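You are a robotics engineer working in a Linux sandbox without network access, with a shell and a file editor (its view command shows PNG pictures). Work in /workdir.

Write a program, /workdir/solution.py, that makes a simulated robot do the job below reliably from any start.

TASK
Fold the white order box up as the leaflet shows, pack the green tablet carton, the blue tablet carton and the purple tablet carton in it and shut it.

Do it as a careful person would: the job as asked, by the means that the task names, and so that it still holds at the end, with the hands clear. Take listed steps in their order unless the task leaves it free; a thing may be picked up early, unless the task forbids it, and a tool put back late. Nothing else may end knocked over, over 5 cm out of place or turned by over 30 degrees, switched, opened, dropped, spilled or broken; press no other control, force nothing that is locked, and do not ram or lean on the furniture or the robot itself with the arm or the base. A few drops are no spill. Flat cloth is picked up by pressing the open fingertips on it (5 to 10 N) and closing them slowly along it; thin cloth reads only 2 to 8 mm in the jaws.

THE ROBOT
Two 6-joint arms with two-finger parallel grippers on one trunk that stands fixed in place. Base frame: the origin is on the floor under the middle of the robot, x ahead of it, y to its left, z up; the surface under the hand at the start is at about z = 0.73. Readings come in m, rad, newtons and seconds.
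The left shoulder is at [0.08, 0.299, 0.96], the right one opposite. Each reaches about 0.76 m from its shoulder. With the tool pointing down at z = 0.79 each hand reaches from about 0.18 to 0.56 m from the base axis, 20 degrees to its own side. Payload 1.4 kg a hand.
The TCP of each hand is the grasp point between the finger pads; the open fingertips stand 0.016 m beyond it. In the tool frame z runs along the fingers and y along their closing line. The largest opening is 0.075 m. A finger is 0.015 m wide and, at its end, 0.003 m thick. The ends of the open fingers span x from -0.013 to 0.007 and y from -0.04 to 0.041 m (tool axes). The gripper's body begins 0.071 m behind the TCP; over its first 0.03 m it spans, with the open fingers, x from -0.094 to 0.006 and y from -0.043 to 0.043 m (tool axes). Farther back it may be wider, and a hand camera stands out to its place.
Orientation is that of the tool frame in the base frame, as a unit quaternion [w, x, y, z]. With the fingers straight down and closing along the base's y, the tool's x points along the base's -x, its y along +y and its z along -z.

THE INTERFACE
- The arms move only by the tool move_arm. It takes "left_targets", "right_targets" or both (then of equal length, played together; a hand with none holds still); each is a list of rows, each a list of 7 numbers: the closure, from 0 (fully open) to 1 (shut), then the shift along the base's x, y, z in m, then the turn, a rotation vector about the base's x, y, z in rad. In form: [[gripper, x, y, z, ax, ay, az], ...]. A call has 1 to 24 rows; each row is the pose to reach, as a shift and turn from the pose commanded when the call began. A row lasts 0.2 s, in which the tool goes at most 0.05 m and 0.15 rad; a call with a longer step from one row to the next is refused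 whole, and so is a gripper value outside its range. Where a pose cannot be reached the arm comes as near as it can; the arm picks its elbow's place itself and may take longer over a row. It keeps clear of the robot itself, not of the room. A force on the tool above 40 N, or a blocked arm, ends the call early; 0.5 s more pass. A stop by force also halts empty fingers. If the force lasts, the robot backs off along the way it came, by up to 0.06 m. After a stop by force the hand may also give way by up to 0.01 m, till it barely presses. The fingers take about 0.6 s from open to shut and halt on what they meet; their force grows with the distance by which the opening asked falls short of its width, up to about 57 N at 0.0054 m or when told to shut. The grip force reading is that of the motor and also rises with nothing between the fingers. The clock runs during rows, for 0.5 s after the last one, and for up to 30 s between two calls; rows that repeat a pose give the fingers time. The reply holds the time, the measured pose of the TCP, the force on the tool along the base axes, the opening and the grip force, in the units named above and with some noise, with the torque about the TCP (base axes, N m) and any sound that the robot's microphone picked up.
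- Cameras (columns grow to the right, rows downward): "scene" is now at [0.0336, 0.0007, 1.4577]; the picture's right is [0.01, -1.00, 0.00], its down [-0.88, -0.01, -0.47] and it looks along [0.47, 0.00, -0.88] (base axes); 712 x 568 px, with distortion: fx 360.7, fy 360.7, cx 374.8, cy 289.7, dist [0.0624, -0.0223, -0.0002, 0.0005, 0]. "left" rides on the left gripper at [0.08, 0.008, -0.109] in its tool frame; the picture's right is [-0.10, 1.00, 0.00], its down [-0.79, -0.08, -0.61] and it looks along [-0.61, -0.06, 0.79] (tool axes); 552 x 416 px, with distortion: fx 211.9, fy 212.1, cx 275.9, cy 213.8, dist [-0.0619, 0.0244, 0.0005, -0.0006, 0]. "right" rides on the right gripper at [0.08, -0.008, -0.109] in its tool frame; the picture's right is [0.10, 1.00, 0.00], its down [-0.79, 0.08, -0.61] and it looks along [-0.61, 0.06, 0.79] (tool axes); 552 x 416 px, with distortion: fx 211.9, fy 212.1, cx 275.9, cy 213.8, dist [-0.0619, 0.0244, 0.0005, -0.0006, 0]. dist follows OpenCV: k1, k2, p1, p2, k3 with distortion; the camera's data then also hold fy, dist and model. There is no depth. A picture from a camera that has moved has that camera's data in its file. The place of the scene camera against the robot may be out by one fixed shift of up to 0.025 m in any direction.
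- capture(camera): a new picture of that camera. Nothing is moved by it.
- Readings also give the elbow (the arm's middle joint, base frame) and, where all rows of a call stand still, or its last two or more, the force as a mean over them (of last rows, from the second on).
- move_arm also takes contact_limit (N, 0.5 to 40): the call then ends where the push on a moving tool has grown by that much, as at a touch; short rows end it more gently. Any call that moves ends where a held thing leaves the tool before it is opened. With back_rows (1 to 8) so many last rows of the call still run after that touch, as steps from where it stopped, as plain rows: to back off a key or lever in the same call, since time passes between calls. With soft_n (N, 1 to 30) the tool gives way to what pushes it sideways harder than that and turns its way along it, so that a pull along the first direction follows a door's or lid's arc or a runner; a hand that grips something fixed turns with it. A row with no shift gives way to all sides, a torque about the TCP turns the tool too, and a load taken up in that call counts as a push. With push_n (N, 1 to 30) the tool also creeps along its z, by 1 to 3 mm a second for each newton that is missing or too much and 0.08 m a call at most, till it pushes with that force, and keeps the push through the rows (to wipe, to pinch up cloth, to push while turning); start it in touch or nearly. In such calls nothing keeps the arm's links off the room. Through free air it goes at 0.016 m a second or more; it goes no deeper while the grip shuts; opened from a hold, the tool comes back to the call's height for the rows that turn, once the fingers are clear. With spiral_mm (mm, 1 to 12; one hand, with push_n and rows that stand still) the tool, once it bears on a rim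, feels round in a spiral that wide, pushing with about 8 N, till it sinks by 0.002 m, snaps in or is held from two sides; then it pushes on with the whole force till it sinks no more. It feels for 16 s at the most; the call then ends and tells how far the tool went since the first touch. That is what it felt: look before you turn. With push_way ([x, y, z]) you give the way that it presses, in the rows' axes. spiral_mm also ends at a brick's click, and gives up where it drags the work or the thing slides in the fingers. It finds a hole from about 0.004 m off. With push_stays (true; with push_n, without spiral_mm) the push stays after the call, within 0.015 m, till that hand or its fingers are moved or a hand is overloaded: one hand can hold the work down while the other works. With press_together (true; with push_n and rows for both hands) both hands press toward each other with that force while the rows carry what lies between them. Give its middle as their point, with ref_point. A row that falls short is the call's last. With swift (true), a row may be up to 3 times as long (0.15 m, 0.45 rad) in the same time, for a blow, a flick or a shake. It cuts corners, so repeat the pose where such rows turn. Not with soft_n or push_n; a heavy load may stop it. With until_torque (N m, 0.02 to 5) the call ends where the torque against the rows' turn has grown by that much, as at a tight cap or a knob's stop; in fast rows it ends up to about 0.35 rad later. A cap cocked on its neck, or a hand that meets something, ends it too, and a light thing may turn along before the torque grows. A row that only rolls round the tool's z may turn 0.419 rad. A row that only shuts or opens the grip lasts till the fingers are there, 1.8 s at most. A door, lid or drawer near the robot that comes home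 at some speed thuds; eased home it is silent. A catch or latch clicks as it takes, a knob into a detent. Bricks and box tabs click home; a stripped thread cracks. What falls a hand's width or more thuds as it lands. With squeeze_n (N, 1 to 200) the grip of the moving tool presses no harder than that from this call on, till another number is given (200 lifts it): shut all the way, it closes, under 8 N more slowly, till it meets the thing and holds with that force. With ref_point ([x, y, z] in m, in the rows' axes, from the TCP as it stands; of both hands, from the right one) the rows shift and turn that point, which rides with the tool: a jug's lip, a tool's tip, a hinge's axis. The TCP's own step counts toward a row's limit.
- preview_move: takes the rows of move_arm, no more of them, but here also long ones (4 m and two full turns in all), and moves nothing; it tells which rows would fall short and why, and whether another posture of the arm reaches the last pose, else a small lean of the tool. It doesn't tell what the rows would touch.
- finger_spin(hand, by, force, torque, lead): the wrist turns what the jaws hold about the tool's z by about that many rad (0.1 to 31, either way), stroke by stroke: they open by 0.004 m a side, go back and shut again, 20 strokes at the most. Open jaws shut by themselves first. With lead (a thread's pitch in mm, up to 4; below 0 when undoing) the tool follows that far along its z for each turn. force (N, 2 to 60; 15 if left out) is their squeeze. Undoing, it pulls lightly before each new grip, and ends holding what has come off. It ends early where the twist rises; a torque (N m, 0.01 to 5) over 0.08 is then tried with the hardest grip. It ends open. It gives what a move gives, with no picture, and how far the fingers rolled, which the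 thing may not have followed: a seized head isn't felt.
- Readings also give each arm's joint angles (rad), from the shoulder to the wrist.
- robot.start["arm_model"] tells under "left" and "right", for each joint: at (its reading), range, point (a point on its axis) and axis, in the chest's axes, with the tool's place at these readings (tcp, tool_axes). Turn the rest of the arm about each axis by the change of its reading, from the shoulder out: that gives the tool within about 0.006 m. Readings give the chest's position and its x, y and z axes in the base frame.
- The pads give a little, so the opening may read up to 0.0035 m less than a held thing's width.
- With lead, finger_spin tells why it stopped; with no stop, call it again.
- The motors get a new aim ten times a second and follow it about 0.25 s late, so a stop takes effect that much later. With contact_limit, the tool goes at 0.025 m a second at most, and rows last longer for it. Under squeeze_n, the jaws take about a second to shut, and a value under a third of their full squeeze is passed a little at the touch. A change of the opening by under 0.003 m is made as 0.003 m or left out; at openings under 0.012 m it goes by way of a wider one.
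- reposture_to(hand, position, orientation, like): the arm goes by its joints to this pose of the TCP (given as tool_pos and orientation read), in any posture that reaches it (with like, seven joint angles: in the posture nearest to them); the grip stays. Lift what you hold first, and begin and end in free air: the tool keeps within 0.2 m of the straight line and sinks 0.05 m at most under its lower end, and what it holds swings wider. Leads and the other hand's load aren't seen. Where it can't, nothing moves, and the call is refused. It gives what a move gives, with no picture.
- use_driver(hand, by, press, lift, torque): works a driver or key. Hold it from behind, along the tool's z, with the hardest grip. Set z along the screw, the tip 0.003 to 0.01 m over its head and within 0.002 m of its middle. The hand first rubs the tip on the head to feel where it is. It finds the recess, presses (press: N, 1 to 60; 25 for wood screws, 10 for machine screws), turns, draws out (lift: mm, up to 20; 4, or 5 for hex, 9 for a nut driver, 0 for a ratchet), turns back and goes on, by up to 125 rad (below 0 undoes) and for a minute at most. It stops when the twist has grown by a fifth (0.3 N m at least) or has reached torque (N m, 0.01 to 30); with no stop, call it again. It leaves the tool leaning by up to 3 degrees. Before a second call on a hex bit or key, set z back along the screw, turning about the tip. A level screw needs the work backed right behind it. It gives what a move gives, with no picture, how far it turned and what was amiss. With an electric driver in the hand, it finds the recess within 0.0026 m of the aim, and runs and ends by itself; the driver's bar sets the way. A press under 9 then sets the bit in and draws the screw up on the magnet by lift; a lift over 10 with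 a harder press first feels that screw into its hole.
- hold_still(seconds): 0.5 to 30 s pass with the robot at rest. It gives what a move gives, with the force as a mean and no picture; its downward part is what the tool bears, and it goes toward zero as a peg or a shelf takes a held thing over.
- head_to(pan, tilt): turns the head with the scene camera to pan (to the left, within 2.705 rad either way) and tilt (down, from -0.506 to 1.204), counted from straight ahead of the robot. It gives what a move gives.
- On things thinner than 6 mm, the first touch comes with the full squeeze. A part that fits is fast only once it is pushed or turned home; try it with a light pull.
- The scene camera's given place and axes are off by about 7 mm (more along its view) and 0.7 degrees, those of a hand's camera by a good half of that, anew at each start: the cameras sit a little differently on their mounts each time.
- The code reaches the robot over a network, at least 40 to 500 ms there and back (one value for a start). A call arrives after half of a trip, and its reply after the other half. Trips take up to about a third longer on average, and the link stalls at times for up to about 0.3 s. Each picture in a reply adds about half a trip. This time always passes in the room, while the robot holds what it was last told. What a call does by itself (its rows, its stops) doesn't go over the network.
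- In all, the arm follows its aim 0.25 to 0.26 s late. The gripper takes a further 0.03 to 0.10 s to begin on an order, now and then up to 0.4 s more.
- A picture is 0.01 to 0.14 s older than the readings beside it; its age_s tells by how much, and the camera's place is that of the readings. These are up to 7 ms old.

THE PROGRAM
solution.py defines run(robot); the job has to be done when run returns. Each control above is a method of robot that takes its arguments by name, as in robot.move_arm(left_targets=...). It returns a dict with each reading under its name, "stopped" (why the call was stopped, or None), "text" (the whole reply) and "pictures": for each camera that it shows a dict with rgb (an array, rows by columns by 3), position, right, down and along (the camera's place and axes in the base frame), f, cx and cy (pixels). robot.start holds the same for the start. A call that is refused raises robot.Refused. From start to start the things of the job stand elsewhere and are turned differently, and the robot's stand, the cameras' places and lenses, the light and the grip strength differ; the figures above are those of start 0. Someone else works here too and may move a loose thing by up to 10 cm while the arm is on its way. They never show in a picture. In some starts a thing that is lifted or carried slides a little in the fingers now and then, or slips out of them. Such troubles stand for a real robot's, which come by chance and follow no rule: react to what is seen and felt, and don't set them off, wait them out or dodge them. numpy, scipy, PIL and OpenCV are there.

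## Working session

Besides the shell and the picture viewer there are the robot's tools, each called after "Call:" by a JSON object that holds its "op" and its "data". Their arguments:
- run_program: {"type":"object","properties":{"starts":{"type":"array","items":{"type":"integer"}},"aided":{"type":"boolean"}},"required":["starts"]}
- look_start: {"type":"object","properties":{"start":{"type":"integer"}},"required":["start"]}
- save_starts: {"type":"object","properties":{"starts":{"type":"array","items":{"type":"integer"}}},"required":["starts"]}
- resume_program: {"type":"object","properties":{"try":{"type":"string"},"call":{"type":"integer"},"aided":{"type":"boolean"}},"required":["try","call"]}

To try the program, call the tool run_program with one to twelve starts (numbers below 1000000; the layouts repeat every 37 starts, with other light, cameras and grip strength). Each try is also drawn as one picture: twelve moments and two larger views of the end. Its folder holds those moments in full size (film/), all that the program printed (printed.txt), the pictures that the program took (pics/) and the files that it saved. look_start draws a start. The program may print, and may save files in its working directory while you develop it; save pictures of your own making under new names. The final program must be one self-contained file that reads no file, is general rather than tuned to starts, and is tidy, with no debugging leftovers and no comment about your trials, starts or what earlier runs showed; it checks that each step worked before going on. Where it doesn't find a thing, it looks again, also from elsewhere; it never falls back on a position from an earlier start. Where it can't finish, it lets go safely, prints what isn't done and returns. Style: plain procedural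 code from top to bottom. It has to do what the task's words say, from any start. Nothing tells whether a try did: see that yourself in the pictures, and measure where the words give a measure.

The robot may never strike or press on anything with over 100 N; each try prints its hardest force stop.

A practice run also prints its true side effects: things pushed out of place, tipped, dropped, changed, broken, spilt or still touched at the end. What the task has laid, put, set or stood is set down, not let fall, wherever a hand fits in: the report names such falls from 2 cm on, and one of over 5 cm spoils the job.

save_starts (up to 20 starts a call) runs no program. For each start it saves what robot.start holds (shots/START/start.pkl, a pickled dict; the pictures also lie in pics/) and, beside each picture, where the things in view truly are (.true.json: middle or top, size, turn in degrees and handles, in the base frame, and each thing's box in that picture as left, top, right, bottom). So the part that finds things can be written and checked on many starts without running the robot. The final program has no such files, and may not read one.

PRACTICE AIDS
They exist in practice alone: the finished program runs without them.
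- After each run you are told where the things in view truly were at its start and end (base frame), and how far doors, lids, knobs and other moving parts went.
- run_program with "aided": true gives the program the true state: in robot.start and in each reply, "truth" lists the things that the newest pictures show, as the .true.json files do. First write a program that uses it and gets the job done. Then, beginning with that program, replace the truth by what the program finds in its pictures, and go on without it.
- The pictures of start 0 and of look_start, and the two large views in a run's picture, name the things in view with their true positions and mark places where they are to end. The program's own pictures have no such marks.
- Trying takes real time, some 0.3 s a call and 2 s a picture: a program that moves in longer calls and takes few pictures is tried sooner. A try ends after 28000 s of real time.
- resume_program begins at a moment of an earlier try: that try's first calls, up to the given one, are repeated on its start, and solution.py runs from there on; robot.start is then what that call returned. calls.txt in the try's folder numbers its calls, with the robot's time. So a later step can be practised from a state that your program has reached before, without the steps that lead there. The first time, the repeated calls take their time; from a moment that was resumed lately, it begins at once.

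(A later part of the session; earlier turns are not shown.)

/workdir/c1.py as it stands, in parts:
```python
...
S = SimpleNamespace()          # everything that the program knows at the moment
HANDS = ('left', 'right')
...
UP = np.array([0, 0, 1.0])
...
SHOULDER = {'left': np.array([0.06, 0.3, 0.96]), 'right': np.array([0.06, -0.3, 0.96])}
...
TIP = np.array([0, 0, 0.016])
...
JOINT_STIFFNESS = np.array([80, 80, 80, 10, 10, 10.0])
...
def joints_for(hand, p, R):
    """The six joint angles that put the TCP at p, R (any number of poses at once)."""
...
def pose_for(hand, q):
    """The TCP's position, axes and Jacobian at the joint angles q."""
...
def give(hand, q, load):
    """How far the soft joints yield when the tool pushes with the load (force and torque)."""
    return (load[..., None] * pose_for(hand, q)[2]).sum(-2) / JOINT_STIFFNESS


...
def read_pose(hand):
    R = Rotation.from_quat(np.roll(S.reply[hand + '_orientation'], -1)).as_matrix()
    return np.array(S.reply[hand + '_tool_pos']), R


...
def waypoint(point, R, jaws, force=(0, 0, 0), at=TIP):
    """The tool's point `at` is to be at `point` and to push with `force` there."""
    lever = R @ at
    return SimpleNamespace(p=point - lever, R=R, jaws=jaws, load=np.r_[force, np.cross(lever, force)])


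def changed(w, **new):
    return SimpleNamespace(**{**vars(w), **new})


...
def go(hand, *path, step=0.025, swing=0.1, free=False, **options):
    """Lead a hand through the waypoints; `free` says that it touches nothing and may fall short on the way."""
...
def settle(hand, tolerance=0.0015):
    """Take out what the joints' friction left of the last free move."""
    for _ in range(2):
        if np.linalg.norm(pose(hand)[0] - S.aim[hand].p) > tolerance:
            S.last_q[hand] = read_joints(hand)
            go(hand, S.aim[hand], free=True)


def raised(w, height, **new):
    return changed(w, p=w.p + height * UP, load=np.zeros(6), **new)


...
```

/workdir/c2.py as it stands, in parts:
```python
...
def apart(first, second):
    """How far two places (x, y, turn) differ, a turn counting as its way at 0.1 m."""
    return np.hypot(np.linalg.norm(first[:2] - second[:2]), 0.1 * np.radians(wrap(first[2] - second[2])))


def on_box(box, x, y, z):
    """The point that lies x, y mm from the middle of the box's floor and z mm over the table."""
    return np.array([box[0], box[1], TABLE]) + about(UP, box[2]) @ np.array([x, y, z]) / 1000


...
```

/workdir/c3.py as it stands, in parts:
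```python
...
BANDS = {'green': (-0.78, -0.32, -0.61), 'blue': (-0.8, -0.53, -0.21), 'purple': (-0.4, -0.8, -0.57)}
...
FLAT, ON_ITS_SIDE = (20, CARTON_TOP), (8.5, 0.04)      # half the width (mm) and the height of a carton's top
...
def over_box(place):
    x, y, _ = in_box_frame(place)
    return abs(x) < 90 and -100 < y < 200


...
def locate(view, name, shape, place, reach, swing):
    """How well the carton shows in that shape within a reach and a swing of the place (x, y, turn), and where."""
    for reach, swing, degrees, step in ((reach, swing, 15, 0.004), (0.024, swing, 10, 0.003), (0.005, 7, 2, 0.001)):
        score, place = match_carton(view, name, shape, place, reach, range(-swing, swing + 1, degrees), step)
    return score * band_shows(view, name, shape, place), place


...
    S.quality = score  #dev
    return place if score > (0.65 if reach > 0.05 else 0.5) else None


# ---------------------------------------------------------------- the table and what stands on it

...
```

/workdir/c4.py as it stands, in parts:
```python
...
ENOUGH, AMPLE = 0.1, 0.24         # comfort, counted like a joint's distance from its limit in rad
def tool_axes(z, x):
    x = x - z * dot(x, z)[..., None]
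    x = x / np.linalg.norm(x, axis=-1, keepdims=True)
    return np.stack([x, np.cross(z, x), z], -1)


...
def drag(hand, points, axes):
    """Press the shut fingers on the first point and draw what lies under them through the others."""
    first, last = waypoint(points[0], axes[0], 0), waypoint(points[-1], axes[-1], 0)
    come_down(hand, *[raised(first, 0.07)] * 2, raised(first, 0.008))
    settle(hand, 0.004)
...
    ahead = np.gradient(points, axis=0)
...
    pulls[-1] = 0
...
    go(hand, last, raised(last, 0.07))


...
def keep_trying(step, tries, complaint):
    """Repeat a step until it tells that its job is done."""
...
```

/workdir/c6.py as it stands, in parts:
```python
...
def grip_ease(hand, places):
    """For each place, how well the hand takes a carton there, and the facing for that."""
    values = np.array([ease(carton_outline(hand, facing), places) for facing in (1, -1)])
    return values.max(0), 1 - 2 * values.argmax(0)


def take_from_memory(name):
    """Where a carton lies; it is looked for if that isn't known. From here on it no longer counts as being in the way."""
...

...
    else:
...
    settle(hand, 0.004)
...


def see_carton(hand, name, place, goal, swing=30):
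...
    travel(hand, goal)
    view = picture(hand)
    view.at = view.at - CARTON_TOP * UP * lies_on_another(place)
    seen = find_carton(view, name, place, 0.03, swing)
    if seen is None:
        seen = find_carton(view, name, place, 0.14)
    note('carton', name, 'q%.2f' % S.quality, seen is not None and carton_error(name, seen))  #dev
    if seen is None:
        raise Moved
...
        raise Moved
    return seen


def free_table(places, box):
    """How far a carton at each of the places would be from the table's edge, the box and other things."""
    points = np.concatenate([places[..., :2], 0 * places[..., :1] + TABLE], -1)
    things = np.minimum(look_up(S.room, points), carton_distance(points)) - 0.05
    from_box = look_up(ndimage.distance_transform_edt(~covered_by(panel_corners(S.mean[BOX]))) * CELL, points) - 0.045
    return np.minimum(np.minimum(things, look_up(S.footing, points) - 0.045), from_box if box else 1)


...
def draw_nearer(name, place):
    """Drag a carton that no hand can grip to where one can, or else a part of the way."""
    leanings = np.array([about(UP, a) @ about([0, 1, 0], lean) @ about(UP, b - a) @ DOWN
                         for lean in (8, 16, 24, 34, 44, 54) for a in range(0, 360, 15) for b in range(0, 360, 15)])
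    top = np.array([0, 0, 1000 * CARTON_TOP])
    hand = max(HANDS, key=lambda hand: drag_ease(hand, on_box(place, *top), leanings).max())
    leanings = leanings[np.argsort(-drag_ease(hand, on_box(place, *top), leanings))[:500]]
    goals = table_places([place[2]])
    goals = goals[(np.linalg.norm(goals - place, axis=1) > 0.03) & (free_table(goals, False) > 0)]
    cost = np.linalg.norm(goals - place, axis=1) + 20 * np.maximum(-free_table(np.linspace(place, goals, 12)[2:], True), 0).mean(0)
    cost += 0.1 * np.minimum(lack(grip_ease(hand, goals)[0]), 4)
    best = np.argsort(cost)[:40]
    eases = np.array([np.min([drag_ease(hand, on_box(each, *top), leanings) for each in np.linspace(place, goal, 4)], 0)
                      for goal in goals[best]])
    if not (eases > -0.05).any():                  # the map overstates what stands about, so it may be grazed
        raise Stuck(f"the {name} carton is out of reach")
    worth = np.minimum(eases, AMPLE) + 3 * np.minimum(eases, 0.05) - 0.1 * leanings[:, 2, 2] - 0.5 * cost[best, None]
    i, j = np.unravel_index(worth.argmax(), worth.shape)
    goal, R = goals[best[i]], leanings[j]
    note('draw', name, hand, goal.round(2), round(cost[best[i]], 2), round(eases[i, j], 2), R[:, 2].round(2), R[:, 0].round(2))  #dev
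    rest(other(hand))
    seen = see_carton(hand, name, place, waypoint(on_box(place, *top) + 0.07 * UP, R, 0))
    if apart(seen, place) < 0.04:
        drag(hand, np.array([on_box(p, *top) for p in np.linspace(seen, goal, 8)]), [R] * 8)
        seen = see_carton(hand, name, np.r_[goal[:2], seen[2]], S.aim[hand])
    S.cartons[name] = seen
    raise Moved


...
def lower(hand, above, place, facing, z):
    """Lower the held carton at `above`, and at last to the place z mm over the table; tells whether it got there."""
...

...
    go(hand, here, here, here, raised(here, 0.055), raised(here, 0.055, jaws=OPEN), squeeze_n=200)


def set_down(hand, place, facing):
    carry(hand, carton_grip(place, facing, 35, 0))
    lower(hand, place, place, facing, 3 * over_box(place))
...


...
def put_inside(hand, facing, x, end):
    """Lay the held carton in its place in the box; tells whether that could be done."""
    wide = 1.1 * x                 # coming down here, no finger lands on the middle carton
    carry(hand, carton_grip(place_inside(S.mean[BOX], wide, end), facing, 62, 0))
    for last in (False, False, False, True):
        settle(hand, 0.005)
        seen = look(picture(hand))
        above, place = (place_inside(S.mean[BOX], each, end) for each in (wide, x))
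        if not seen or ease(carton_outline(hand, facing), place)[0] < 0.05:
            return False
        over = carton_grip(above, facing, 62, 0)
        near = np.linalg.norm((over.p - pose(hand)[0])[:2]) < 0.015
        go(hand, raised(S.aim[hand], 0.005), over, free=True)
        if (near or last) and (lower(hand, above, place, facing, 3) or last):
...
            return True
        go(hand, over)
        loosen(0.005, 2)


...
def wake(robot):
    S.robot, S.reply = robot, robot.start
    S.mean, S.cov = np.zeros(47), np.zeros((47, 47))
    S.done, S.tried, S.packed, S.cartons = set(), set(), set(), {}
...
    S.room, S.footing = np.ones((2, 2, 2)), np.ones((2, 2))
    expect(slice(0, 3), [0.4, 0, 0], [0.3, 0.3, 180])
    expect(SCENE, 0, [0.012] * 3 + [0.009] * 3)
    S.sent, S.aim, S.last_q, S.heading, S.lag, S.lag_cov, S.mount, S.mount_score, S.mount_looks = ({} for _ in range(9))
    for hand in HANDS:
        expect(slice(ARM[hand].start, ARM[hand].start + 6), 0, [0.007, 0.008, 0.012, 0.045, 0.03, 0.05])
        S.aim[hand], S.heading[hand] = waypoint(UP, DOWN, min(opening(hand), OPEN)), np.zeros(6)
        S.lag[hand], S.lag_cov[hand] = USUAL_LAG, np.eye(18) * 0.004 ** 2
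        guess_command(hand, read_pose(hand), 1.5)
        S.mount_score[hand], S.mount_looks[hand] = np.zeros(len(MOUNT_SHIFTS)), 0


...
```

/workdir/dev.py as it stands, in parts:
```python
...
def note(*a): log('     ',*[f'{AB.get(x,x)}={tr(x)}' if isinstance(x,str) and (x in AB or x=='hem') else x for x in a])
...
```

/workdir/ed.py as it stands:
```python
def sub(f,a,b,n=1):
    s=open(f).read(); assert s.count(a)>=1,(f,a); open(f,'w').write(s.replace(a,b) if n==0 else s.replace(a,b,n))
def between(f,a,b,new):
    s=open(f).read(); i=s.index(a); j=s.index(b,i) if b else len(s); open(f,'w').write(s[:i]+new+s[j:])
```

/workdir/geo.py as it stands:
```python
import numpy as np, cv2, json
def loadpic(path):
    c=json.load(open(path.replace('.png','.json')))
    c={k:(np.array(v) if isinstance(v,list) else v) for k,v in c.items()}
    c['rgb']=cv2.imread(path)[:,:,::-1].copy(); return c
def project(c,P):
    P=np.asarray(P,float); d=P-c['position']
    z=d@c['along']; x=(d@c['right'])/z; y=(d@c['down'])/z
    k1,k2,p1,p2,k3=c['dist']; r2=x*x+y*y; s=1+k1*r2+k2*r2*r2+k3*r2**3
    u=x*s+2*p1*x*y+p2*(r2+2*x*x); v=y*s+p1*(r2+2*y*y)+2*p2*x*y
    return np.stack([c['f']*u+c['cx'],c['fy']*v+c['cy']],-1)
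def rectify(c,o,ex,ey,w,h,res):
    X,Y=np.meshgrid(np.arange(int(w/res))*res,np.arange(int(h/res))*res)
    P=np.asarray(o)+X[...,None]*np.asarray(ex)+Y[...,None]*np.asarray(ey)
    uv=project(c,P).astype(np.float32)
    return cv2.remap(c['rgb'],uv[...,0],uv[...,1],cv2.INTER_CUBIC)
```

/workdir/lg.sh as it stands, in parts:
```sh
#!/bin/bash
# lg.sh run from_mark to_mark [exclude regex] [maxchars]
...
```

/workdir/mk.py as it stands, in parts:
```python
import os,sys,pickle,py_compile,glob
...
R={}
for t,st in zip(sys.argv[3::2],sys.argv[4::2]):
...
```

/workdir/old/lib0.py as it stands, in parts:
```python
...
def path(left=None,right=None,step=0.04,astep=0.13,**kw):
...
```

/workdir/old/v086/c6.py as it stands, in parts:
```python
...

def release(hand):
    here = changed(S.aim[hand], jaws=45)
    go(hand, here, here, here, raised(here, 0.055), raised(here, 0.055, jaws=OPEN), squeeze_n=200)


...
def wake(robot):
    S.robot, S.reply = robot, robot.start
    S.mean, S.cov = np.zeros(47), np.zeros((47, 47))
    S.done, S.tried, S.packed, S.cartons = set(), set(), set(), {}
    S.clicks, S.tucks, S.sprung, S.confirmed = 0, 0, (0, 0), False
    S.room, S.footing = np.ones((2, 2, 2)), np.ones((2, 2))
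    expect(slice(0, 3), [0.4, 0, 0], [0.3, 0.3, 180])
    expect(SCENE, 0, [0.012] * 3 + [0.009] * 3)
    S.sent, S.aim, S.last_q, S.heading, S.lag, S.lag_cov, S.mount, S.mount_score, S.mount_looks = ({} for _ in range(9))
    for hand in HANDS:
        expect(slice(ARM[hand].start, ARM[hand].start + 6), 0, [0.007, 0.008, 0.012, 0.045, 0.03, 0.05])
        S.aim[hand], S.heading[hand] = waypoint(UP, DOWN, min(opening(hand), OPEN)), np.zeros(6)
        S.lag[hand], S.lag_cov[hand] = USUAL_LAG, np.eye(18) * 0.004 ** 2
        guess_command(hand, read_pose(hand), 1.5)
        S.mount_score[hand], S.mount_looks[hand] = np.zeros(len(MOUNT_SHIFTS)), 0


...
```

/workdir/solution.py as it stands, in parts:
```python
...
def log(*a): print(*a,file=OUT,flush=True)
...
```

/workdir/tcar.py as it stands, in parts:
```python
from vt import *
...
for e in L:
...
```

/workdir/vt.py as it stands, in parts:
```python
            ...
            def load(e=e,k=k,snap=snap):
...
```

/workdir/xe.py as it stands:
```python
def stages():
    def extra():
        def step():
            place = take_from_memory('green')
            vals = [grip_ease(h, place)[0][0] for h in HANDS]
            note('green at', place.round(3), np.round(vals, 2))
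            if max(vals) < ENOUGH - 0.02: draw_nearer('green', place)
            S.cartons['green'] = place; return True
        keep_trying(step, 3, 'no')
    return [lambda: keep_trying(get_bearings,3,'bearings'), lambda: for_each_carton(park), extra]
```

```bash
cd /workdir && cat > p2.py <<'E'
from ed import *
between('c3.py','def find_carton','# ---------------------------------------------------------------- the table and','''def find_carton(view, name, near, reach, swing=180):
    """The carton's place (x, y, turn) within a reach and a swing of the given one, or None; notes if it stands on its side."""
    score, place = locate(view, name, FLAT, near, reach, swing)
    rival, standing = locate(view, name, ON_ITS_SIDE, near, reach, swing) if score < 0.7 else (0, None)
    S.on_its_side = rival > max(score, 0.58)
    if S.on_its_side:
        score, place = rival, standing
    S.quality = score  #dev
    return place if score > (0.65 if reach > 0.05 else 0.5) else None


''')
sub('c6.py','''def see_carton(hand, name, place, goal, swing=30):
    """Bring the hand to the goal near a carton and find the carton from there."""''','''def lay_flat(hand, place):
    """Tip a carton that stands on its side toward where there is more room; gives about where it lies then."""
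    if over_box(place):
        side = min((1, -1), key=lambda side: np.linalg.norm(on_box(place, 0, 30 * side, 0)[:2] - S.mean[:2]))
    else:
        side = max((1, -1), key=lambda side: free_table(on_box(place, 0, 45 * side, 0)[None], True)[0])
    above, *stroke = (waypoint(on_box(place, 0, y * side, z), S.aim[hand].R, 0) for y, z in ((-26, 65), (-26, 30), (22, 30), (22, 65)))
    go(hand, above, above, above, free=True)
    settle(hand, 0.004)
    go(hand, *stroke, step=0.008)
    return np.r_[on_box(place, 0, 28 * side, 0)[:2], place[2]]


def see_carton(hand, name, place, goal, swing=30):
    """Bring the hand to the goal near a carton and find the carton from there, lying flat."""''')
sub('c6.py','''    if seen is None:
        raise Moved
    return seen
''','''    if seen is None:
        raise Moved
    if S.on_its_side:
        note('on its side')  #dev
        S.cartons[name] = lay_flat(hand, seen) if apart(seen, place) < 0.05 else seen
        raise Moved
    return seen
''')
sub('c6.py','''def release(hand):
    here = changed(S.aim[hand], jaws=45)
''','''def release(hand, jaws):
    here = changed(S.aim[hand], jaws=jaws)
''')
sub('c6.py','''    lower(hand, place, place, facing, 3 * over_box(place))
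    release(hand)''','''    lower(hand, place, place, facing, 3 * over_box(place))
    release(hand, 45 if over_box(place) and 'front' in S.done else 60)''')
sub('c6.py','''            release(hand)
            return True''','''            release(hand, 45)
            return True''')
sub('c6.py',"S.clicks, S.tucks, S.sprung, S.confirmed = 0, 0, (0, 0), False","S.clicks, S.tucks, S.sprung, S.confirmed, S.on_its_side = 0, 0, (0, 0), False, False")
between('c4.py','    ahead = np.gradient(points, axis=0)','    go(hand, last, raised(last, 0.07))','''    # Where the arm is stiff it has to press harder, or a small error in height would take the press away.
    yields = (pose_for(hand, joints_for(hand, points - np.array(axes) @ TIP, np.array(axes)))[2][:, 2] ** 2 / JOINT_STIFFNESS).sum(1)
    presses = np.clip(0.015 / yields, 6, 14)[:, None]
    ahead = np.gradient(points, axis=0)
    pulls = 0.58 * ahead / (np.linalg.norm(ahead, axis=1, keepdims=True) + 1e-9)
    pulls[-1] = 0
    note('press', presses[[0, -1], 0].round(1))  #dev
    go(hand, first, waypoint(points[0], first.R, 0, -presses[0] * UP),
       *[waypoint(point, R, 0, force) for point, R, force in zip(points, axes, presses * (pulls - UP))], step=0.01)
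''')
E
python3 p2.py; sed -n '/^def apart/,/^def panel_frames/p' c2.py; cat mock.py | head -40; X=xe.py python3 mk.py 8 2100
```

```text
def apart(first, second):
    """How far two places (x, y, turn) differ, a turn counting as its way at 0.1 m."""
    return np.hypot(np.linalg.norm(first[:2] - second[:2]), 0.1 * np.radians(wrap(first[2] - second[2])))


def on_box(box, x, y, z):
    """The point that lies x, y mm from the middle of the box's floor and z mm over the table."""
    return np.array([box[0], box[1], TABLE]) + about(UP, box[2]) @ np.array([x, y, z]) / 1000


def panel_frames(box):
# mock.py RUNDIR [stage] : kinematic dry run of solution.py from that run's mark (vision replaced by guesses); stage -1 = from the start with run 058's picture
import sys,pickle,json,glob,os,time,numpy as np,geo
from types import SimpleNamespace as NS
from scipy.spatial.transform import Rotation as Rot
d=os.path.abspath(glob.glob('runs/'+sys.argv[1])[0]); stage=int(sys.argv[2]); n=int(d.split('start')[1])%37; st=pickle.load(open(f'shots/{n}/start.pkl','rb')); L=pickle.load(open(d+'/log.pkl','rb'))
tr=[r for r in L if r['what']=='look'][-1 if stage<0 else 0]['truth']
if stage>=0:
    m=[r for r in L if r['what']=='mark' and r['tag']==stage][-1]; st.update([r for r in L if r.get('call')==m['call'] and 'left_tool_pos' in r or r['what'] in('move_arm','hold_still') and r['call']<=m['call']][-1]); st['t']=0; [st.pop(k,0) for k in('what','call','args','tr','box')]
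class Robot:
    class Refused(Exception): pass
    start=st; r=dict(st); calls=0; held=dict(left=0,right=0)
    def move_arm(s,**k):
        S=G['S']; s.r=dict(s.r,stopped=None,text='t:'); s.calls+=1
        for h in('left','right'):
            rows=k.get(h+'_targets')
            if not rows: continue
            A=np.vstack([np.zeros(7),rows]); assert len(rows)<=24 and A[:,0].min()>=0 and A[:,0].max()<=1 and np.isfinite(A).all()
            assert np.linalg.norm(np.diff(A[:,1:4],axis=0),axis=1).max()<=.05,'long step'
            assert (Rot.from_rotvec(A[1:,4:])*Rot.from_rotvec(A[:-1,4:]).inv()).magnitude().max()<=.15,'long turn'
            q=S.last_q[h]; p,R=G['pose_for'](h,q)[:2]
            if G['joint_margin'](q)<0.02: G['log']('MOCK out of range',h,q.round(2),[f.name for f in G['traceback'].extract_stack()][-6:-3])
            if .075*(1-A[-1,0])>s.held[h]: s.held[h]=0
            s.r[h+'_tool_pos']=list(p); s.r[h+'_orientation']=list(np.roll(Rot.from_matrix(R).as_quat(),1)); s.r[h+'_grip_width']=max(s.held[h],.075*(1-A[-1,0])); n=len(rows)
        s.r['t']=round(s.r['t']+n*.2+.7,1); return s.r
    def capture(s,camera): return dict(pictures=st['pictures'])
    def hold_still(s,seconds): s.r=dict(s.r,t=s.r['t']+seconds); return s.r
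    def head_to(s,**k): return s.r
def fake(view,unsure=None,reach=.03,turns=None,least=0):
    S=G['S']; S.quality=1
    if reach>.2 and not S.done: b=tr['box']; S.mean[:3]=[*b['centre'][:2],b['yaw']]
    for name,(lo,hi) in (unsure or {}).items():
        S.mean[G['FOLD'][name]]=G['FLAPS'][name][5]+14 if name in G['FLAPS'] and hi==105 else 88 if 'ear' in name or lo>40 else 30
    return view
def carton(view,name,place,reach,swing=0):
    G['S'].quality=1; t=tr.get(name+' tablet carton'); return place if reach<.2 else t and np.r_[t['centre'][:2],t['yaw']]
def grip(h,w,f):
    G['S'].clicks+=1; R.held[h]=.0386 if f==25 else .0025; G['go'](h,G['changed'](w,jaws=0)); return R.held[h]*1000
def survey(view):
    r=[r for r in L if r['what']=='picture'][-1]; v=G['changed'](G['develop'](geo.loadpic(sorted(glob.glob(d+'/pics/*scene.png'))[-1])),**r['view']); real(v)
    S=G['S']; S.room[G['GROUND'][...,1]<-.44]=.1
```

Call:
{"op": "run_program", "data": {"starts": [176], "aided": true}}

```text
start 176: the program ran to its end; ended at 121 s after 55 calls; force stops 0; side effects: none; picture: runs/089_start176/film.png
truly, at the start (base frame, m): white order box middle [0.333, 0.003, 0.731], turned -106.0 degrees; green tablet carton middle [0.289, 0.258, 0.738], turned -4.0 degrees; white order box inside top [0.335, 0.003, 0.733], turned -106.0 degrees; blue tablet carton middle [0.597, 0.121, 0.738], turned -67.0 degrees; purple tablet carton middle [0.495, -0.277, 0.738], turned 40.0 degrees; white order box left side middle [0.363, 0.106, 0.731], turned to 0.0 degrees (shut 90.0, open 0.0); white order box left front ear middle [0.288, 0.128, 0.731], turned to -0.0 degrees (shut 90.0, open 0.0); white order box left back ear middle [0.437, 0.084, 0.731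], turned to 0.0 degrees (shut 90.0, open 0.0); white order box front wall middle [0.259, 0.025, 0.731], turned to -0.0 degrees (shut 90.0, open 0.0); white order box left lid wing middle [0.506, 0.053, 0.731], turned to 0.0 degrees (shut 90.0, open 0.0); white order box back wall middle [0.407, -0.019, 0.731], turned to -0.0 degrees (shut 90.0, open 0.0); white order box wall top middle [0.236, 0.032, 0.731], turned to -0.0 degrees (shut 90.0, open 0.0); white order box right front ear middle [0.227, -0.077, 0.731], turned to -0.0 degrees (shut 90.0, open 0.0); white order box inner wall middle [0.214, 0.039, 0.731], turned to -0.0 degrees (shut 90.0, open 0.0); white order box right side middle [0.303, -0.099, 0.731], turned to 0.0 degrees (shut 90.0, open 0.0); white order box lid middle [0.476, -0.039, 0.731], turned to -0.0 degrees (shut 90.0, open 0.0)
truly, at the end (base frame, m): white order box middle [0.333, 0.003, 0.731], turned -106.0 degrees; green tablet carton middle [0.34, 0.206, 0.738], turned 5.0 degrees; white order box inside top [0.335, 0.003, 0.733], turned -106.0 degrees; blue tablet carton middle [0.597, 0.121, 0.738], turned -67.0 degrees; purple tablet carton middle [0.495, -0.277, 0.738], turned 40.0 degrees; white order box left front ear middle [0.288, 0.128, 0.731], turned to -0.0 degrees (shut 90.0, open 0.0); white order box left side middle [0.363, 0.106, 0.731], turned to 0.0 degrees (shut 90.0, open 0.0); white order box left back ear middle [0.437, 0.084, 0.731], turned to 0.0 degrees (shut 90.0, open 0.0); white order box front wall middle [0.259, 0.025, 0.731], turned to -0.0 degrees (shut 90.0, open 0.0); white order box wall top middle [0.236, 0.032, 0.731], turned to -0.0 degrees (shut 90.0, open 0.0); white order box inner wall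 middle [0.214, 0.039, 0.731], turned to -0.0 degrees (shut 90.0, open 0.0); white order box left lid wing middle [0.506, 0.053, 0.731], turned to 0.0 degrees (shut 90.0, open 0.0); white order box back wall middle [0.407, -0.019, 0.731], turned to -0.0 degrees (shut 90.0, open 0.0); white order box lid middle [0.476, -0.039, 0.731], turned to -0.0 degrees (shut 90.0, open 0.0); white order box right front ear middle [0.227, -0.077, 0.731], turned to -0.0 degrees (shut 90.0, open 0.0); white order box right side middle [0.303, -0.099, 0.731], turned to 0.0 degrees (shut 90.0, open 0.0)
truly, parts that move: white order box left side turns from 90 (shut) to 0 (open) degrees: 0 at the start, 0 to 0 on the way, 0 at the end; white order box left front ear turns from 90 (shut) to 0 (open) degrees: -0 at the start, -0 to -0 on the way, -0 at the end; white order box left back ear turns from 90 (shut) to 0 (open) degrees: 0 at the start, 0 to 0 on the way, 0 at the end; white order box front wall turns from 90 (shut) to 0 (open) degrees: -0 at the start, -0 to -0 on the way, -0 at the end; white order box left lid wing turns from 90 (shut) to 0 (open) degrees: 0 at the start, 0 to 0 on the way, 0 at the end; white order box back wall turns from 90 (shut) to 0 (open) degrees: -0 at the start, -0 to -0 on the way, -0 at the end; white order box wall top turns from 90 (shut) to 0 (open) degrees: -0 at the start, -0 to -0 on the way, -0 at the end; white order box right front ear turns from 90 (shut) to 0 (open) degrees: -0 at the start, -0 to -0 on the way, -0 at the end
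```

```bash
cd /workdir; ./lg.sh 089 1 9; python3 tcar.py 089_start176 green 20 40
```

```text
## runs/089_start176
green at [0.293 0.256 -5 ] [0.07 -1.01]|draw green left [0.33 0.26 -5 ] 0.04 0.39 [-0.04 0.13 -0.99] [-0.26 -0.96 -0.12]|carton green q77 [-2 -1 -2 0]|press [14 13.5]|carton green q63 False|green at [0.268 0.197 3 ] [-0.05 0.03]|draw green left [0.33 0.2 3 ] 0.06 0.26 [-0.04 0.13 -0.99] [-0.26 -0.96 -0.12]|carton green q79 [-2 -1 -1 0]|press [14 12.1]|carton green q78 [-2 1 -2 0]|green at [0.276 0.191 3 ] [-0.01 0.07]|draw green left [0.33 0.21 3 ] 0.06 0.3 [-0.04 0.13 -0.99] [-0.26 -0.96 -0.12]|carton green q77 [-2 -1 -1 0]|press [14 12.5]|carton green q76 [-2 0 -2 0]|Error keep_trying:1276 < extra:2221 < run:2210 Stuck(no)|END 120.5|
20 l 13 [0.294 0.257 0.818] w0 [1 0 1] [-0.03  0.16 -0.99] 
   carton 22 [0.289 0.258 0.738] -4.0 0 [ 0.287  0.257 -6.   ]
23 l 4 [0.278 0.259 0.772] w0 [0 0 1] [-0.05  0.16 -0.99] 
24 l 1 [0.289 0.257 0.772] w0 [-1  0  1] [-0.01  0.16 -0.99] 
25 l 3 [0.288 0.256 0.756] w0 [ 0 -1  1] [-0.01  0.14 -0.99] 
26 l 16 [0.322 0.256 0.737] w0 [ 0 -2  1] [-0.03  0.16 -0.99] 
27 l 6 [0.329 0.254 0.818] w0 [-1 -1 -1] [-0.    0.15 -0.99] 
28 l 1 [0.324 0.255 0.819] w0 [ 0 -1 -1] [-0.02  0.15 -0.99] 
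   carton 30 [0.265 0.199 0.738] 3.0 0 None
   carton 30 [0.265 0.199 0.738] 3.0 0 None
31 l 13 [0.124 0.513 0.981] w75 [ 0  0 -2] [ 0.02  0.1  -0.99] 
   carton 33 [0.265 0.199 0.738] 3.0 0 [0.268 0.197 3.   ]
34 l 15 [0.27  0.194 0.819] w0 [0 0 2] [-0.01  0.15 -0.99] 
   carton 36 [0.265 0.199 0.738] 3.0 0 [0.263 0.198 2.   ]
37 l 4 [0.258 0.199 0.772] w0 [0 0 1] [-0.04  0.16 -0.99] 
38 l 1 [0.266 0.195 0.772] w0 [ 0 -1 -1] [-0.01  0.14 -0.99] 
39 l 3 [0.263 0.195 0.757] w0 [0 0 2] [-0.02  0.14 -0.99] 
40 l 15 [0.32  0.204 0.736] w0 [-2  0  1] [-0.02  0.2  -0.98] 
```

```bash
cd /workdir && cat > tdrag.py <<'E'
from vt import *
for hand,p,z,x,way in(('left',[.289,.258,.747],[-.04,.13,-.99],[-.26,-.96,-.12],[1,0,0]),):
    z=np.array(z)/np.linalg.norm(z); R=tool_axes(z,np.array(x))
    for f in([0,0,-6],[3.5,0,-6],[0,0,-14],[8,0,-14]):
        w=waypoint(np.array(p),R,0,np.array(f,float)); q=joints_for(hand,w.p,R); P,R2,_=pose_for(hand,q+give(hand,q,w.load)); print(f,((P+R2@TIP-p)*1000).round())
out=[]
for d in sorted(glob.glob('runs/08[0-6]*')):
    if not os.path.exists(d+'/log.pkl'): continue
    L=pickle.load(open(d+'/log.pkl','rb'))
    cs=[i for i,e in enumerate(L) if e['what']=='look' and e.get('truth')]
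    for i,j in zip(cs,cs[1:]):
        mv=[e for e in L[i:j] if e['what']=='move_arm']; h=L[i]['view0']['camera']
        if h=='scene' or not 4<len(mv)<11 or any(h+'_targets' not in e['args'] for e in mv) or any(e[h+'_grip_width']>.0012 for e in mv[:3]): continue
        P=[]
        for e in mv: S.reply=e; p,R=read_pose(h); P.append((p+R@TIP,R))
        k0=[n for n,(p,R) in enumerate(P) if p[2]<.752]
        if not k0: continue
        a=P[k0[0]][0]; b=P[k0[-1]][0]; way=(b-a)*[1,1,0]; n=np.linalg.norm(way)
        if n<.02: continue
        t0,t1=(np.array(L[x]['truth']['box']['centre']) for x in(i,j))
        out.append((np.linalg.norm((a-SHOULDER[h])[:2]),np.linalg.norm((b-SHOULDER[h])[:2]),n,(t1-t0)@way/n/n))
out=np.array(sorted(out)); print(len(out)); print(' | '.join('%.2f>%.2f %d %.1f'%(a,b,c*1000,d) for a,b,c,d in out))
E
python3 tdrag.py
```

```text
[0, 0, -6] [-4.  3. -5.]
[3.5, 0, -6] [31.  1. -1.]
[0, 0, -14] [-10.   6. -12.]
[8, 0, -14] [71.  2.  2.]
27
0.26>0.23 49 0.0 | 0.27>0.35 82 0.9 | 0.38>0.34 43 0.7 | 0.38>0.35 36 0.8 | 0.41>0.35 63 0.7 | 0.42>0.36 66 0.8 | 0.42>0.35 90 0.8 | 0.43>0.35 79 0.7 | 0.44>0.47 90 0.9 | 0.45>0.50 152 0.9 | 0.46>0.46 42 0.9 | 0.46>0.35 149 0.9 | 0.46>0.51 69 0.9 | 0.47>0.53 193 0.9 | 0.48>0.42 136 0.8 | 0.48>0.49 178 0.9 | 0.49>0.42 129 0.9 | 0.49>0.45 59 0.8 | 0.50>0.45 51 0.8 | 0.50>0.45 68 0.9 | 0.51>0.53 211 0.9 | 0.53>0.39 176 0.8 | 0.53>0.35 221 0.8 | 0.55>0.53 27 0.8 | 0.56>0.44 125 0.9 | 0.58>0.44 146 0.9 | 0.65>0.36 285 0.8
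```

```bash
cd /workdir && cat > p3.py <<'E'
from ed import *
between('c4.py','    # Where the arm is stiff it has','    go(hand, last, raised(last, 0.07))','''    # Where the arm is stiff it presses harder and doesn't lead with a pull, which would swing the fingertips up.
    yields = pose_for(hand, joints_for(hand, points - axes @ TIP, axes))[2][:, 2] ** 2 @ (1 / JOINT_STIFFNESS[:, None])
    presses = -np.clip(0.011 / yields, 6, 13) * UP
    ahead = np.gradient(points, axis=0)
    pulls = np.interp(yields, (0.0015, 0.0025), (0, 3.5)) * ahead / (np.linalg.norm(ahead, axis=1, keepdims=True) + 1e-9)
    pulls[-1] = 0
    note('press', presses[[0, -1], 2].round(1))  #dev
    go(hand, first, waypoint(points[0], first.R, 0, presses[0]),
       *[waypoint(point, R, 0, force) for point, R, force in zip(points, axes, presses + pulls)], step=0.01)
''')
sub('c6.py','[R] * 8)','np.array([R] * 8))')
E
python3 p3.py; cat > xe.py <<'E'
def stages():
    def extra():
        for name in BANDS:
            def step():
                place = take_from_memory(name)
                vals = [grip_ease(h, place)[0][0] for h in HANDS]
                note(name, 'at', place.round(3), np.round(vals, 2))
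                if max(vals) < ENOUGH - 0.02: draw_nearer(name, place)
                S.cartons[name] = place; return True
            keep_trying(step, 4, 'no')
    return [lambda: keep_trying(get_bearings,3,'bearings'), extra]
E
X=xe.py python3 mk.py 8 2100
```

```text
(no output)
```

Call:
{"op": "run_program", "data": {"starts": [176,152,156], "aided": true}}

```text
start 176: the program ran to its end; ended at 125 s after 55 calls; force stops 0; side effects: none; picture: runs/090_start176/film.png
truly, at the start (base frame, m): white order box middle [0.333, 0.003, 0.731], turned -106.0 degrees; green tablet carton middle [0.289, 0.258, 0.738], turned -4.0 degrees; white order box inside top [0.335, 0.003, 0.733], turned -106.0 degrees; blue tablet carton middle [0.597, 0.121, 0.738], turned -67.0 degrees; purple tablet carton middle [0.495, -0.277, 0.738], turned 40.0 degrees; white order box left side middle [0.363, 0.106, 0.731], turned to 0.0 degrees (shut 90.0, open 0.0); white order box left front ear middle [0.288, 0.128, 0.731], turned to -0.0 degrees (shut 90.0, open 0.0); white order box left back ear middle [0.437, 0.084, 0.731], turned to 0.0 degrees (shut 90.0, open 0.0); white order box front wall middle [0.259, 0.025, 0.731], turned to -0.0 degrees (shut 90.0, open 0.0); white order box left lid wing middle [0.506, 0.053, 0.731], turned to 0.0 degrees (shut 90.0, open 0.0); white order box back wall middle [0.407, -0.019, 0.731], turned to -0.0 degrees (shut 90.0, open 0.0); white order box wall top middle [0.236, 0.032, 0.731], turned to -0.0 degrees (shut 90.0, open 0.0); white order box right front ear middle [0.227, -0.077, 0.731], turned to -0.0 degrees (shut 90.0, open 0.0); white order box inner wall middle [0.214, 0.039, 0.731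], turned to -0.0 degrees (shut 90.0, open 0.0); white order box right side middle [0.303, -0.099, 0.731], turned to 0.0 degrees (shut 90.0, open 0.0); white order box lid middle [0.476, -0.039, 0.731], turned to -0.0 degrees (shut 90.0, open 0.0)
truly, at the end (base frame, m): white order box middle [0.333, 0.003, 0.731], turned -106.0 degrees; green tablet carton middle [0.302, 0.255, 0.738], turned -4.0 degrees; white order box inside top [0.335, 0.003, 0.733], turned -106.0 degrees; blue tablet carton middle [0.484, 0.173, 0.738], turned -64.0 degrees; purple tablet carton middle [0.455, -0.214, 0.738], turned 32.0 degrees; white order box right lid wing middle [0.451, -0.132, 0.731], turned to 0.0 degrees (shut 90.0, open 0.0); white order box right back ear middle [0.376, -0.121, 0.731], turned to 0.0 degrees (shut 90.0, open 0.0); grooved post middle [0.393, -0.374, 0.794], turned -90.0 degrees; white order box right side middle [0.303, -0.099, 0.731], turned to 0.0 degrees (shut 90.0, open 0.0); white order box lid middle [0.476, -0.039, 0.731], turned to -0.0 degrees (shut 90.0, open 0.0); white order box lid flap middle [0.541, -0.058, 0.731], turned to 0.0 degrees (shut 90.0, open 0.0); white order box back wall middle [0.407, -0.019, 0.731], turned to -0.0 degrees (shut 90.0, open 0.0); grooved post middle [0.393, -0.43, 0.794], turned -90.0 degrees; battery middle [0.503, -0.423, 0.755], turned -90.0 degrees; peg board middle [0.393, -0.43, 0.744], turned -90.0 degrees; lamp bar middle [0.576, -0.39, 0.738], turned -90.0 degrees
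truly, parts that move: white order box left side turns from 90 (shut) to 0 (open) degrees: 0 at the start, 0 to 0 on the way, 0 at the end; white order box left front ear turns from 90 (shut) to 0 (open) degrees: -0 at the start, -0 to -0 on the way, -0 at the end; white order box left back ear turns from 90 (shut) to 0 (open) degrees: 0 at the start, 0 to 0 on the way, 0 at the end; white order box front wall turns from 90 (shut) to 0 (open) degrees: -0 at the start, -0 to -0 on the way, -0 at the end; white order box left lid wing turns from 90 (shut) to 0 (open) degrees: 0 at the start, 0 to 0 on the way, 0 at the end; white order box back wall turns from 90 (shut) to 0 (open) degrees: -0 at the start, -0 to -0 on the way, -0 at the end; white order box wall top turns from 90 (shut) to 0 (open) degrees: -0 at the start, -0 to -0 on the way, -0 at the end; white order box right front ear turns from 90 (shut) to 0 (open) degrees: -0 at the start, -0 to -0 on the way, -0 at the end

start 152: the program ran to its end; ended at 73 s after 31 calls; force stops 0; side effects: none; picture: runs/090_start152/film.png
truly, at the start (base frame, m): white order box middle [0.359, 0.01, 0.731], turned -93.0 degrees; green tablet carton middle [0.303, 0.261, 0.738], turned -142.0 degrees; white order box inside top [0.361, 0.01, 0.733], turned -93.0 degrees; blue tablet carton middle [0.516, 0.186, 0.738], turned -15.0 degrees; purple tablet carton middle [0.472, -0.189, 0.738], turned 132.0 degrees; white order box right side middle [0.354, -0.097, 0.731], turned to 0.0 degrees (shut 90.0, open 0.0); white order box right front ear middle [0.275, -0.093, 0.731], turned to -0.0 degrees (shut 90.0, open 0.0); white order box left side middle [0.364, 0.117, 0.731], turned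 to 0.0 degrees (shut 90.0, open 0.0); white order box left front ear middle [0.286, 0.121, 0.731], turned to -0.0 degrees (shut 90.0, open 0.0); white order box front wall middle [0.282, 0.014, 0.731], turned to -0.0 degrees (shut 90.0, open 0.0); white order box wall top middle [0.258, 0.015, 0.731], turned to -0.0 degrees (shut 90.0, open 0.0); white order box left back ear middle [0.441, 0.113, 0.731], turned to 0.0 degrees (shut 90.0, open 0.0); white order box right back ear middle [0.43, -0.1, 0.731], turned to 0.0 degrees (shut 90.0, open 0.0); white order box inner wall middle [0.234, 0.016, 0.731], turned to 0.0 degrees (shut 90.0, open 0.0); white order box back wall middle [0.436, 0.006, 0.731], turned to -0.0 degrees (shut 90.0, open 0.0); white order box left lid wing middle [0.515, 0.099, 0.731], turned to 0.0 degrees (shut 90.0, open 0.0)
truly, at the end (base frame, m): white order box middle [0.359, 0.01, 0.731], turned -93.0 degrees; green tablet carton middle [0.303, 0.261, 0.738], turned -142.0 degrees; white order box inside top [0.361, 0.01, 0.733], turned -93.0 degrees; blue tablet carton middle [0.455, 0.181, 0.738], turned -15.0 degrees; purple tablet carton middle [0.472, -0.189, 0.738], turned 132.0 degrees; white order box left back ear middle [0.441, 0.113, 0.731], turned to 0.0 degrees (shut 90.0, open 0.0); white order box left side middle [0.364, 0.117, 0.731], turned to 0.0 degrees (shut 90.0, open 0.0); white order box left lid wing middle [0.515, 0.099, 0.731], turned to 0.0 degrees (shut 90.0, open 0.0); white order box left front ear middle [0.286, 0.121, 0.731], turned to -0.0 degrees (shut 90.0, open 0.0); white order box back wall middle [0.436, 0.006, 0.731], turned to -0.0 degrees (shut 90.0, open 0.0); white order box lid middle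 [0.508, 0.003, 0.731], turned to -0.0 degrees (shut 90.0, open 0.0); white order box lid flap middle [0.575, -0.001, 0.731], turned to 0.0 degrees (shut 90.0, open 0.0); white order box front wall middle [0.282, 0.014, 0.731], turned to -0.0 degrees (shut 90.0, open 0.0); white order box wall top middle [0.258, 0.015, 0.731], turned to -0.0 degrees (shut 90.0, open 0.0); leaflet middle [0.713, 0.105, 0.863], turned -80.0 degrees; white order box inner wall middle [0.234, 0.016, 0.731], turned to 0.0 degrees (shut 90.0, open 0.0)
truly, parts that move: white order box right side turns from 90 (shut) to 0 (open) degrees: 0 at the start, 0 to 0 on the way, 0 at the end; white order box right front ear turns from 90 (shut) to 0 (open) degrees: -0 at the start, -0 to -0 on the way, -0 at the end; white order box left side turns from 90 (shut) to 0 (open) degrees: 0 at the start, 0 to 0 on the way, 0 at the end; white order box left front ear turns from 90 (shut) to 0 (open) degrees: -0 at the start, -0 to -0 on the way, -0 at the end; white order box front wall turns from 90 (shut) to 0 (open) degrees: -0 at the start, -0 to -0 on the way, -0 at the end; white order box wall top turns from 90 (shut) to 0 (open) degrees: -0 at the start, -0 to -0 on the way, -0 at the end; white order box left back ear turns from 90 (shut) to 0 (open) degrees: 0 at the start, 0 to 0 on the way, 0 at the end; white order box right back ear turns from 90 (shut) to 0 (open) degrees: 0 at the start, 0 to 0 on the way, 0 at the end

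start 156: the program ran to its end; ended at 210 s after 89 calls; force stops 0; side effects: none; picture: runs/090_start156/film.png
truly, at the start (base frame, m): white order box middle [0.263, -0.102, 0.731], turned -150.0 degrees; green tablet carton middle [0.366, 0.074, 0.738], turned -82.0 degrees; white order box inside top [0.263, -0.103, 0.733], turned -150.0 degrees; blue tablet carton middle [0.518, -0.12, 0.738], turned -55.0 degrees; white order box left front ear middle [0.316, 0.02, 0.731], turned to -0.0 degrees (shut 90.0, open 0.0); white order box wall top middle [0.213, -0.014, 0.731], turned to -0.0 degrees (shut 90.0, open 0.0); white order box front wall middle [0.224, -0.034, 0.731], turned to -0.0 degrees (shut 90.0, open 0.0); white order box inner wall middle [0.201, 0.007, 0.731], turned to -0.0 degrees (shut 90.0, open 0.0); white order box left side middle [0.356, -0.049, 0.731], turned to 0.0 degrees (shut 90.0, open 0.0); white order box left back ear middle [0.393, -0.115, 0.731], turned to 0.0 degrees (shut 90.0, open 0.0); white order box back wall middle [0.301, -0.169, 0.731], turned to -0.0 degrees (shut 90.0, open 0.0); white order box right lid wing middle [0.254, -0.281, 0.731], turned to 0.0 degrees (shut 90.0, open 0.0); white order box right side middle [0.169, -0.155, 0.731], turned to 0.0 degrees (shut 90.0, open 0.0); white order box right back ear middle [0.208, -0.221, 0.731], turned to 0.0 degrees (shut 90.0, open 0.0); white order box lid middle [0.336, -0.231, 0.731], turned to -0.0 degrees (shut 90.0, open 0.0); white order box lid flap middle [0.37, -0.29, 0.731], turned to 0.0 degrees (shut 90.0, open 0.0)
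truly, at the end (base frame, m): white order box middle [0.263, -0.102, 0.731], turned -150.0 degrees; green tablet carton middle [0.366, 0.074, 0.738], turned -82.0 degrees; white order box inside top [0.263, -0.103, 0.733], turned -150.0 degrees; blue tablet carton middle [0.518, -0.12, 0.738], turned -55.0 degrees; purple tablet carton middle [0.098, -0.489, 0.738], turned -33.0 degrees; grooved post middle [-0.022, -0.507, 0.794], turned -135.0 degrees; grooved post middle [-0.062, -0.547, 0.794], turned -135.0 degrees; battery middle [0.021, -0.619, 0.755], turned -135.0 degrees; lamp bar middle [0.096, -0.648, 0.738], turned -135.0 degrees; peg board middle [-0.062, -0.547, 0.744], turned -135.0 degrees; grooved post middle [-0.101, -0.586, 0.794], turned -135.0 degrees; battery middle [-0.023, -0.663, 0.755], turned -135.0 degrees; white order box right lid wing middle [0.254, -0.281, 0.731], turned to 0.0 degrees (shut 90.0, open 0.0); white order box right back ear middle [0.208, -0.221, 0.731], turned to 0.0 degrees (shut 90.0, open 0.0); white order box lid flap middle [0.37, -0.29, 0.731], turned to 0.0 degrees (shut 90.0, open 0.0); black panel middle [-0.051, -0.81, 0.791], turned -135.0 degrees
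truly, parts that move: white order box left front ear turns from 90 (shut) to 0 (open) degrees: -0 at the start, -0 to -0 on the way, -0 at the end; white order box wall top turns from 90 (shut) to 0 (open) degrees: -0 at the start, -0 to -0 on the way, -0 at the end; white order box front wall turns from 90 (shut) to 0 (open) degrees: -0 at the start, -0 to -0 on the way, -0 at the end; white order box inner wall turns from 90 (shut) to 0 (open) degrees: -0 at the start, -0 to -0 on the way, -0 at the end; white order box left side turns from 90 (shut) to 0 (open) degrees: 0 at the start, 0 to 0 on the way, 0 at the end; white order box left back ear turns from 90 (shut) to 0 (open) degrees: 0 at the start, 0 to 0 on the way, 0 at the end; white order box back wall turns from 90 (shut) to 0 (open) degrees: -0 at the start, -0 to -0 on the way, -0 at the end; white order box right lid wing turns from 90 (shut) to 0 (open) degrees: 0 at the start, 0 to 0 on the way, 0 at the end
```

```bash
cd /workdir; ./lg.sh 090 0 9; sed -i 's/0\[6-9\]\*/09*/; s/n=np.linalg.norm(way)/n=np.linalg.norm(way)+1e-6/' tdraw.py; python3 tdraw.py
```

```text
## runs/090_start152
green at [0.305 0.258 -142 ] [0.22 -1.01]|blue at [0.517 0.183 -14 ] [-0.08 -1.01]|draw blue left [0.45 0.18 -14 ] 0.07 0.26 [0.28 0 -0.96] [0.25 0.97 0.07]|carton blue q89 [5 4 0 0]|press [-6 -6]|carton blue q88 [5 0 -1 0]|blue at [0.46 0.181 -16 ] [0.2 -1.01]|purple at [0.472 -0.189 132 ] [-1.01 0.12]|== MARK 1 call 31 t 73 [0.36 0.01 -93.1 ]|END 72.9|
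## runs/090_start156
green at [0.366 0.072 -81 ] [0.32 0.11]|blue at [0.517 -0.121 -55 ] [-1.01 0.16]|purple at [0.093 -0.488 -33 ] [-1.01 -0.11]|draw purple right [0.22 -0.48 -33 ] 0.53 -0.02 [-0.24 -0.14 -0.96] [0.83 0.48 -0.28]|!! 34 travel ["right hand out of reach, approached as far as the arm can: row 14 (row 14: the arm would meet the robots body;|purple at [0.093 -0.489 -33 ] [-1.01 -0.11]|draw purple right [0.22 -0.48 -33 ] 0.53 -0.02 [-0.24 -0.14 -0.96] [0.83 0.48 -0.28]|!! 52 travel ["right hand out of reach, approached as far as the arm can: row 14 (row 14: the arm would meet the robots body;|purple at [0.093 -0.489 -33 ] [-1.01 -0.11]|draw purple right [0.22 -0.48 -33 ] 0.53 -0.02 [-0.24 -0.14 -0.96] [0.83 0.48 -0.28]|!! 70 travel ["right hand out of reach, approached as far as the arm can: row 14 (row 14: the arm would meet the robots body;|purple at [0.093 -0.489 -33 ] [-1.01 -0.11]|draw purple right [0.22 -0.48 -33 ] 0.53 -0.02 [-0.24 -0.14 -0.96] [0.83 0.48 -0.28]|!! 88 travel ["right hand out of reach, approached as far as the arm can: row 14 (row 14: the arm would meet the robots body;|Error keep_trying:1276 < extra:2222 < run:2210 Stuck(no)|END 209.6|
## runs/090_start176
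green at [0.293 0.256 -5 ] [0.07 -1.01]|draw green left [0.33 0.26 -5 ] 0.04 0.39 [-0.04 0.13 -0.99] [-0.26 -0.96 -0.12]|carton green q78 [-2 -1 -2 0]|press [-13 -9.9]|carton green q81 [-2 1 -1 0]|green at [0.3 0.256 -5 ] [0.11 -1.01]|blue at [0.597 0.119 -67 ] [-1.01 -1.01]|draw blue left [0.48 0.18 -67 ] 0.14 0.25 [0.35 -0.2 -0.91] [-0.04 -0.98 0.2 ]|carton blue q84 [0 -5 -1 0]|press [-6 -6]|carton blue q83 [0 -1 -1 0]|blue at [0.484 0.172 -65 ] [0.22 -1.01]|purple at [0.493 -0.277 40 ] [-1.01 -0.09]|draw purple right [0.45 -0.21 40 ] 0.09 0.2 [0.6 -0.35 -0.72] [-0.79 -0.12 -0.6 ]|carton purple q72 [-5 -3 1 0]|press [-6 -6]|carton purple q85 [-2 0 1 0]|purple at [0.453 -0.214 33 ] [-1.01 0.17]|== MARK 1 call 55 t 124 [0.34 0 -106.74]|END 124.3|
090_start152 b l r0.47 way 62 got  61 z0.745 Fz3 up_in_tool [-0.07 -0.27] way_in_tool [-0.4 -0.9]
090_start176 g l r0.23 way  4 got -11 z0.745 Fz8 up_in_tool [ 0.11 -0.2 ] way_in_tool [-0.4  0.9]
090_start176 b l r0.57 way138 got 124 z0.746 Fz3 up_in_tool [-0.19  0.37] way_in_tool [-0.4  0.8]
090_start176 p r r0.44 way 78 got  74 z0.748 Fz4 up_in_tool [0.6  0.35] way_in_tool [0.3 0.7]
```

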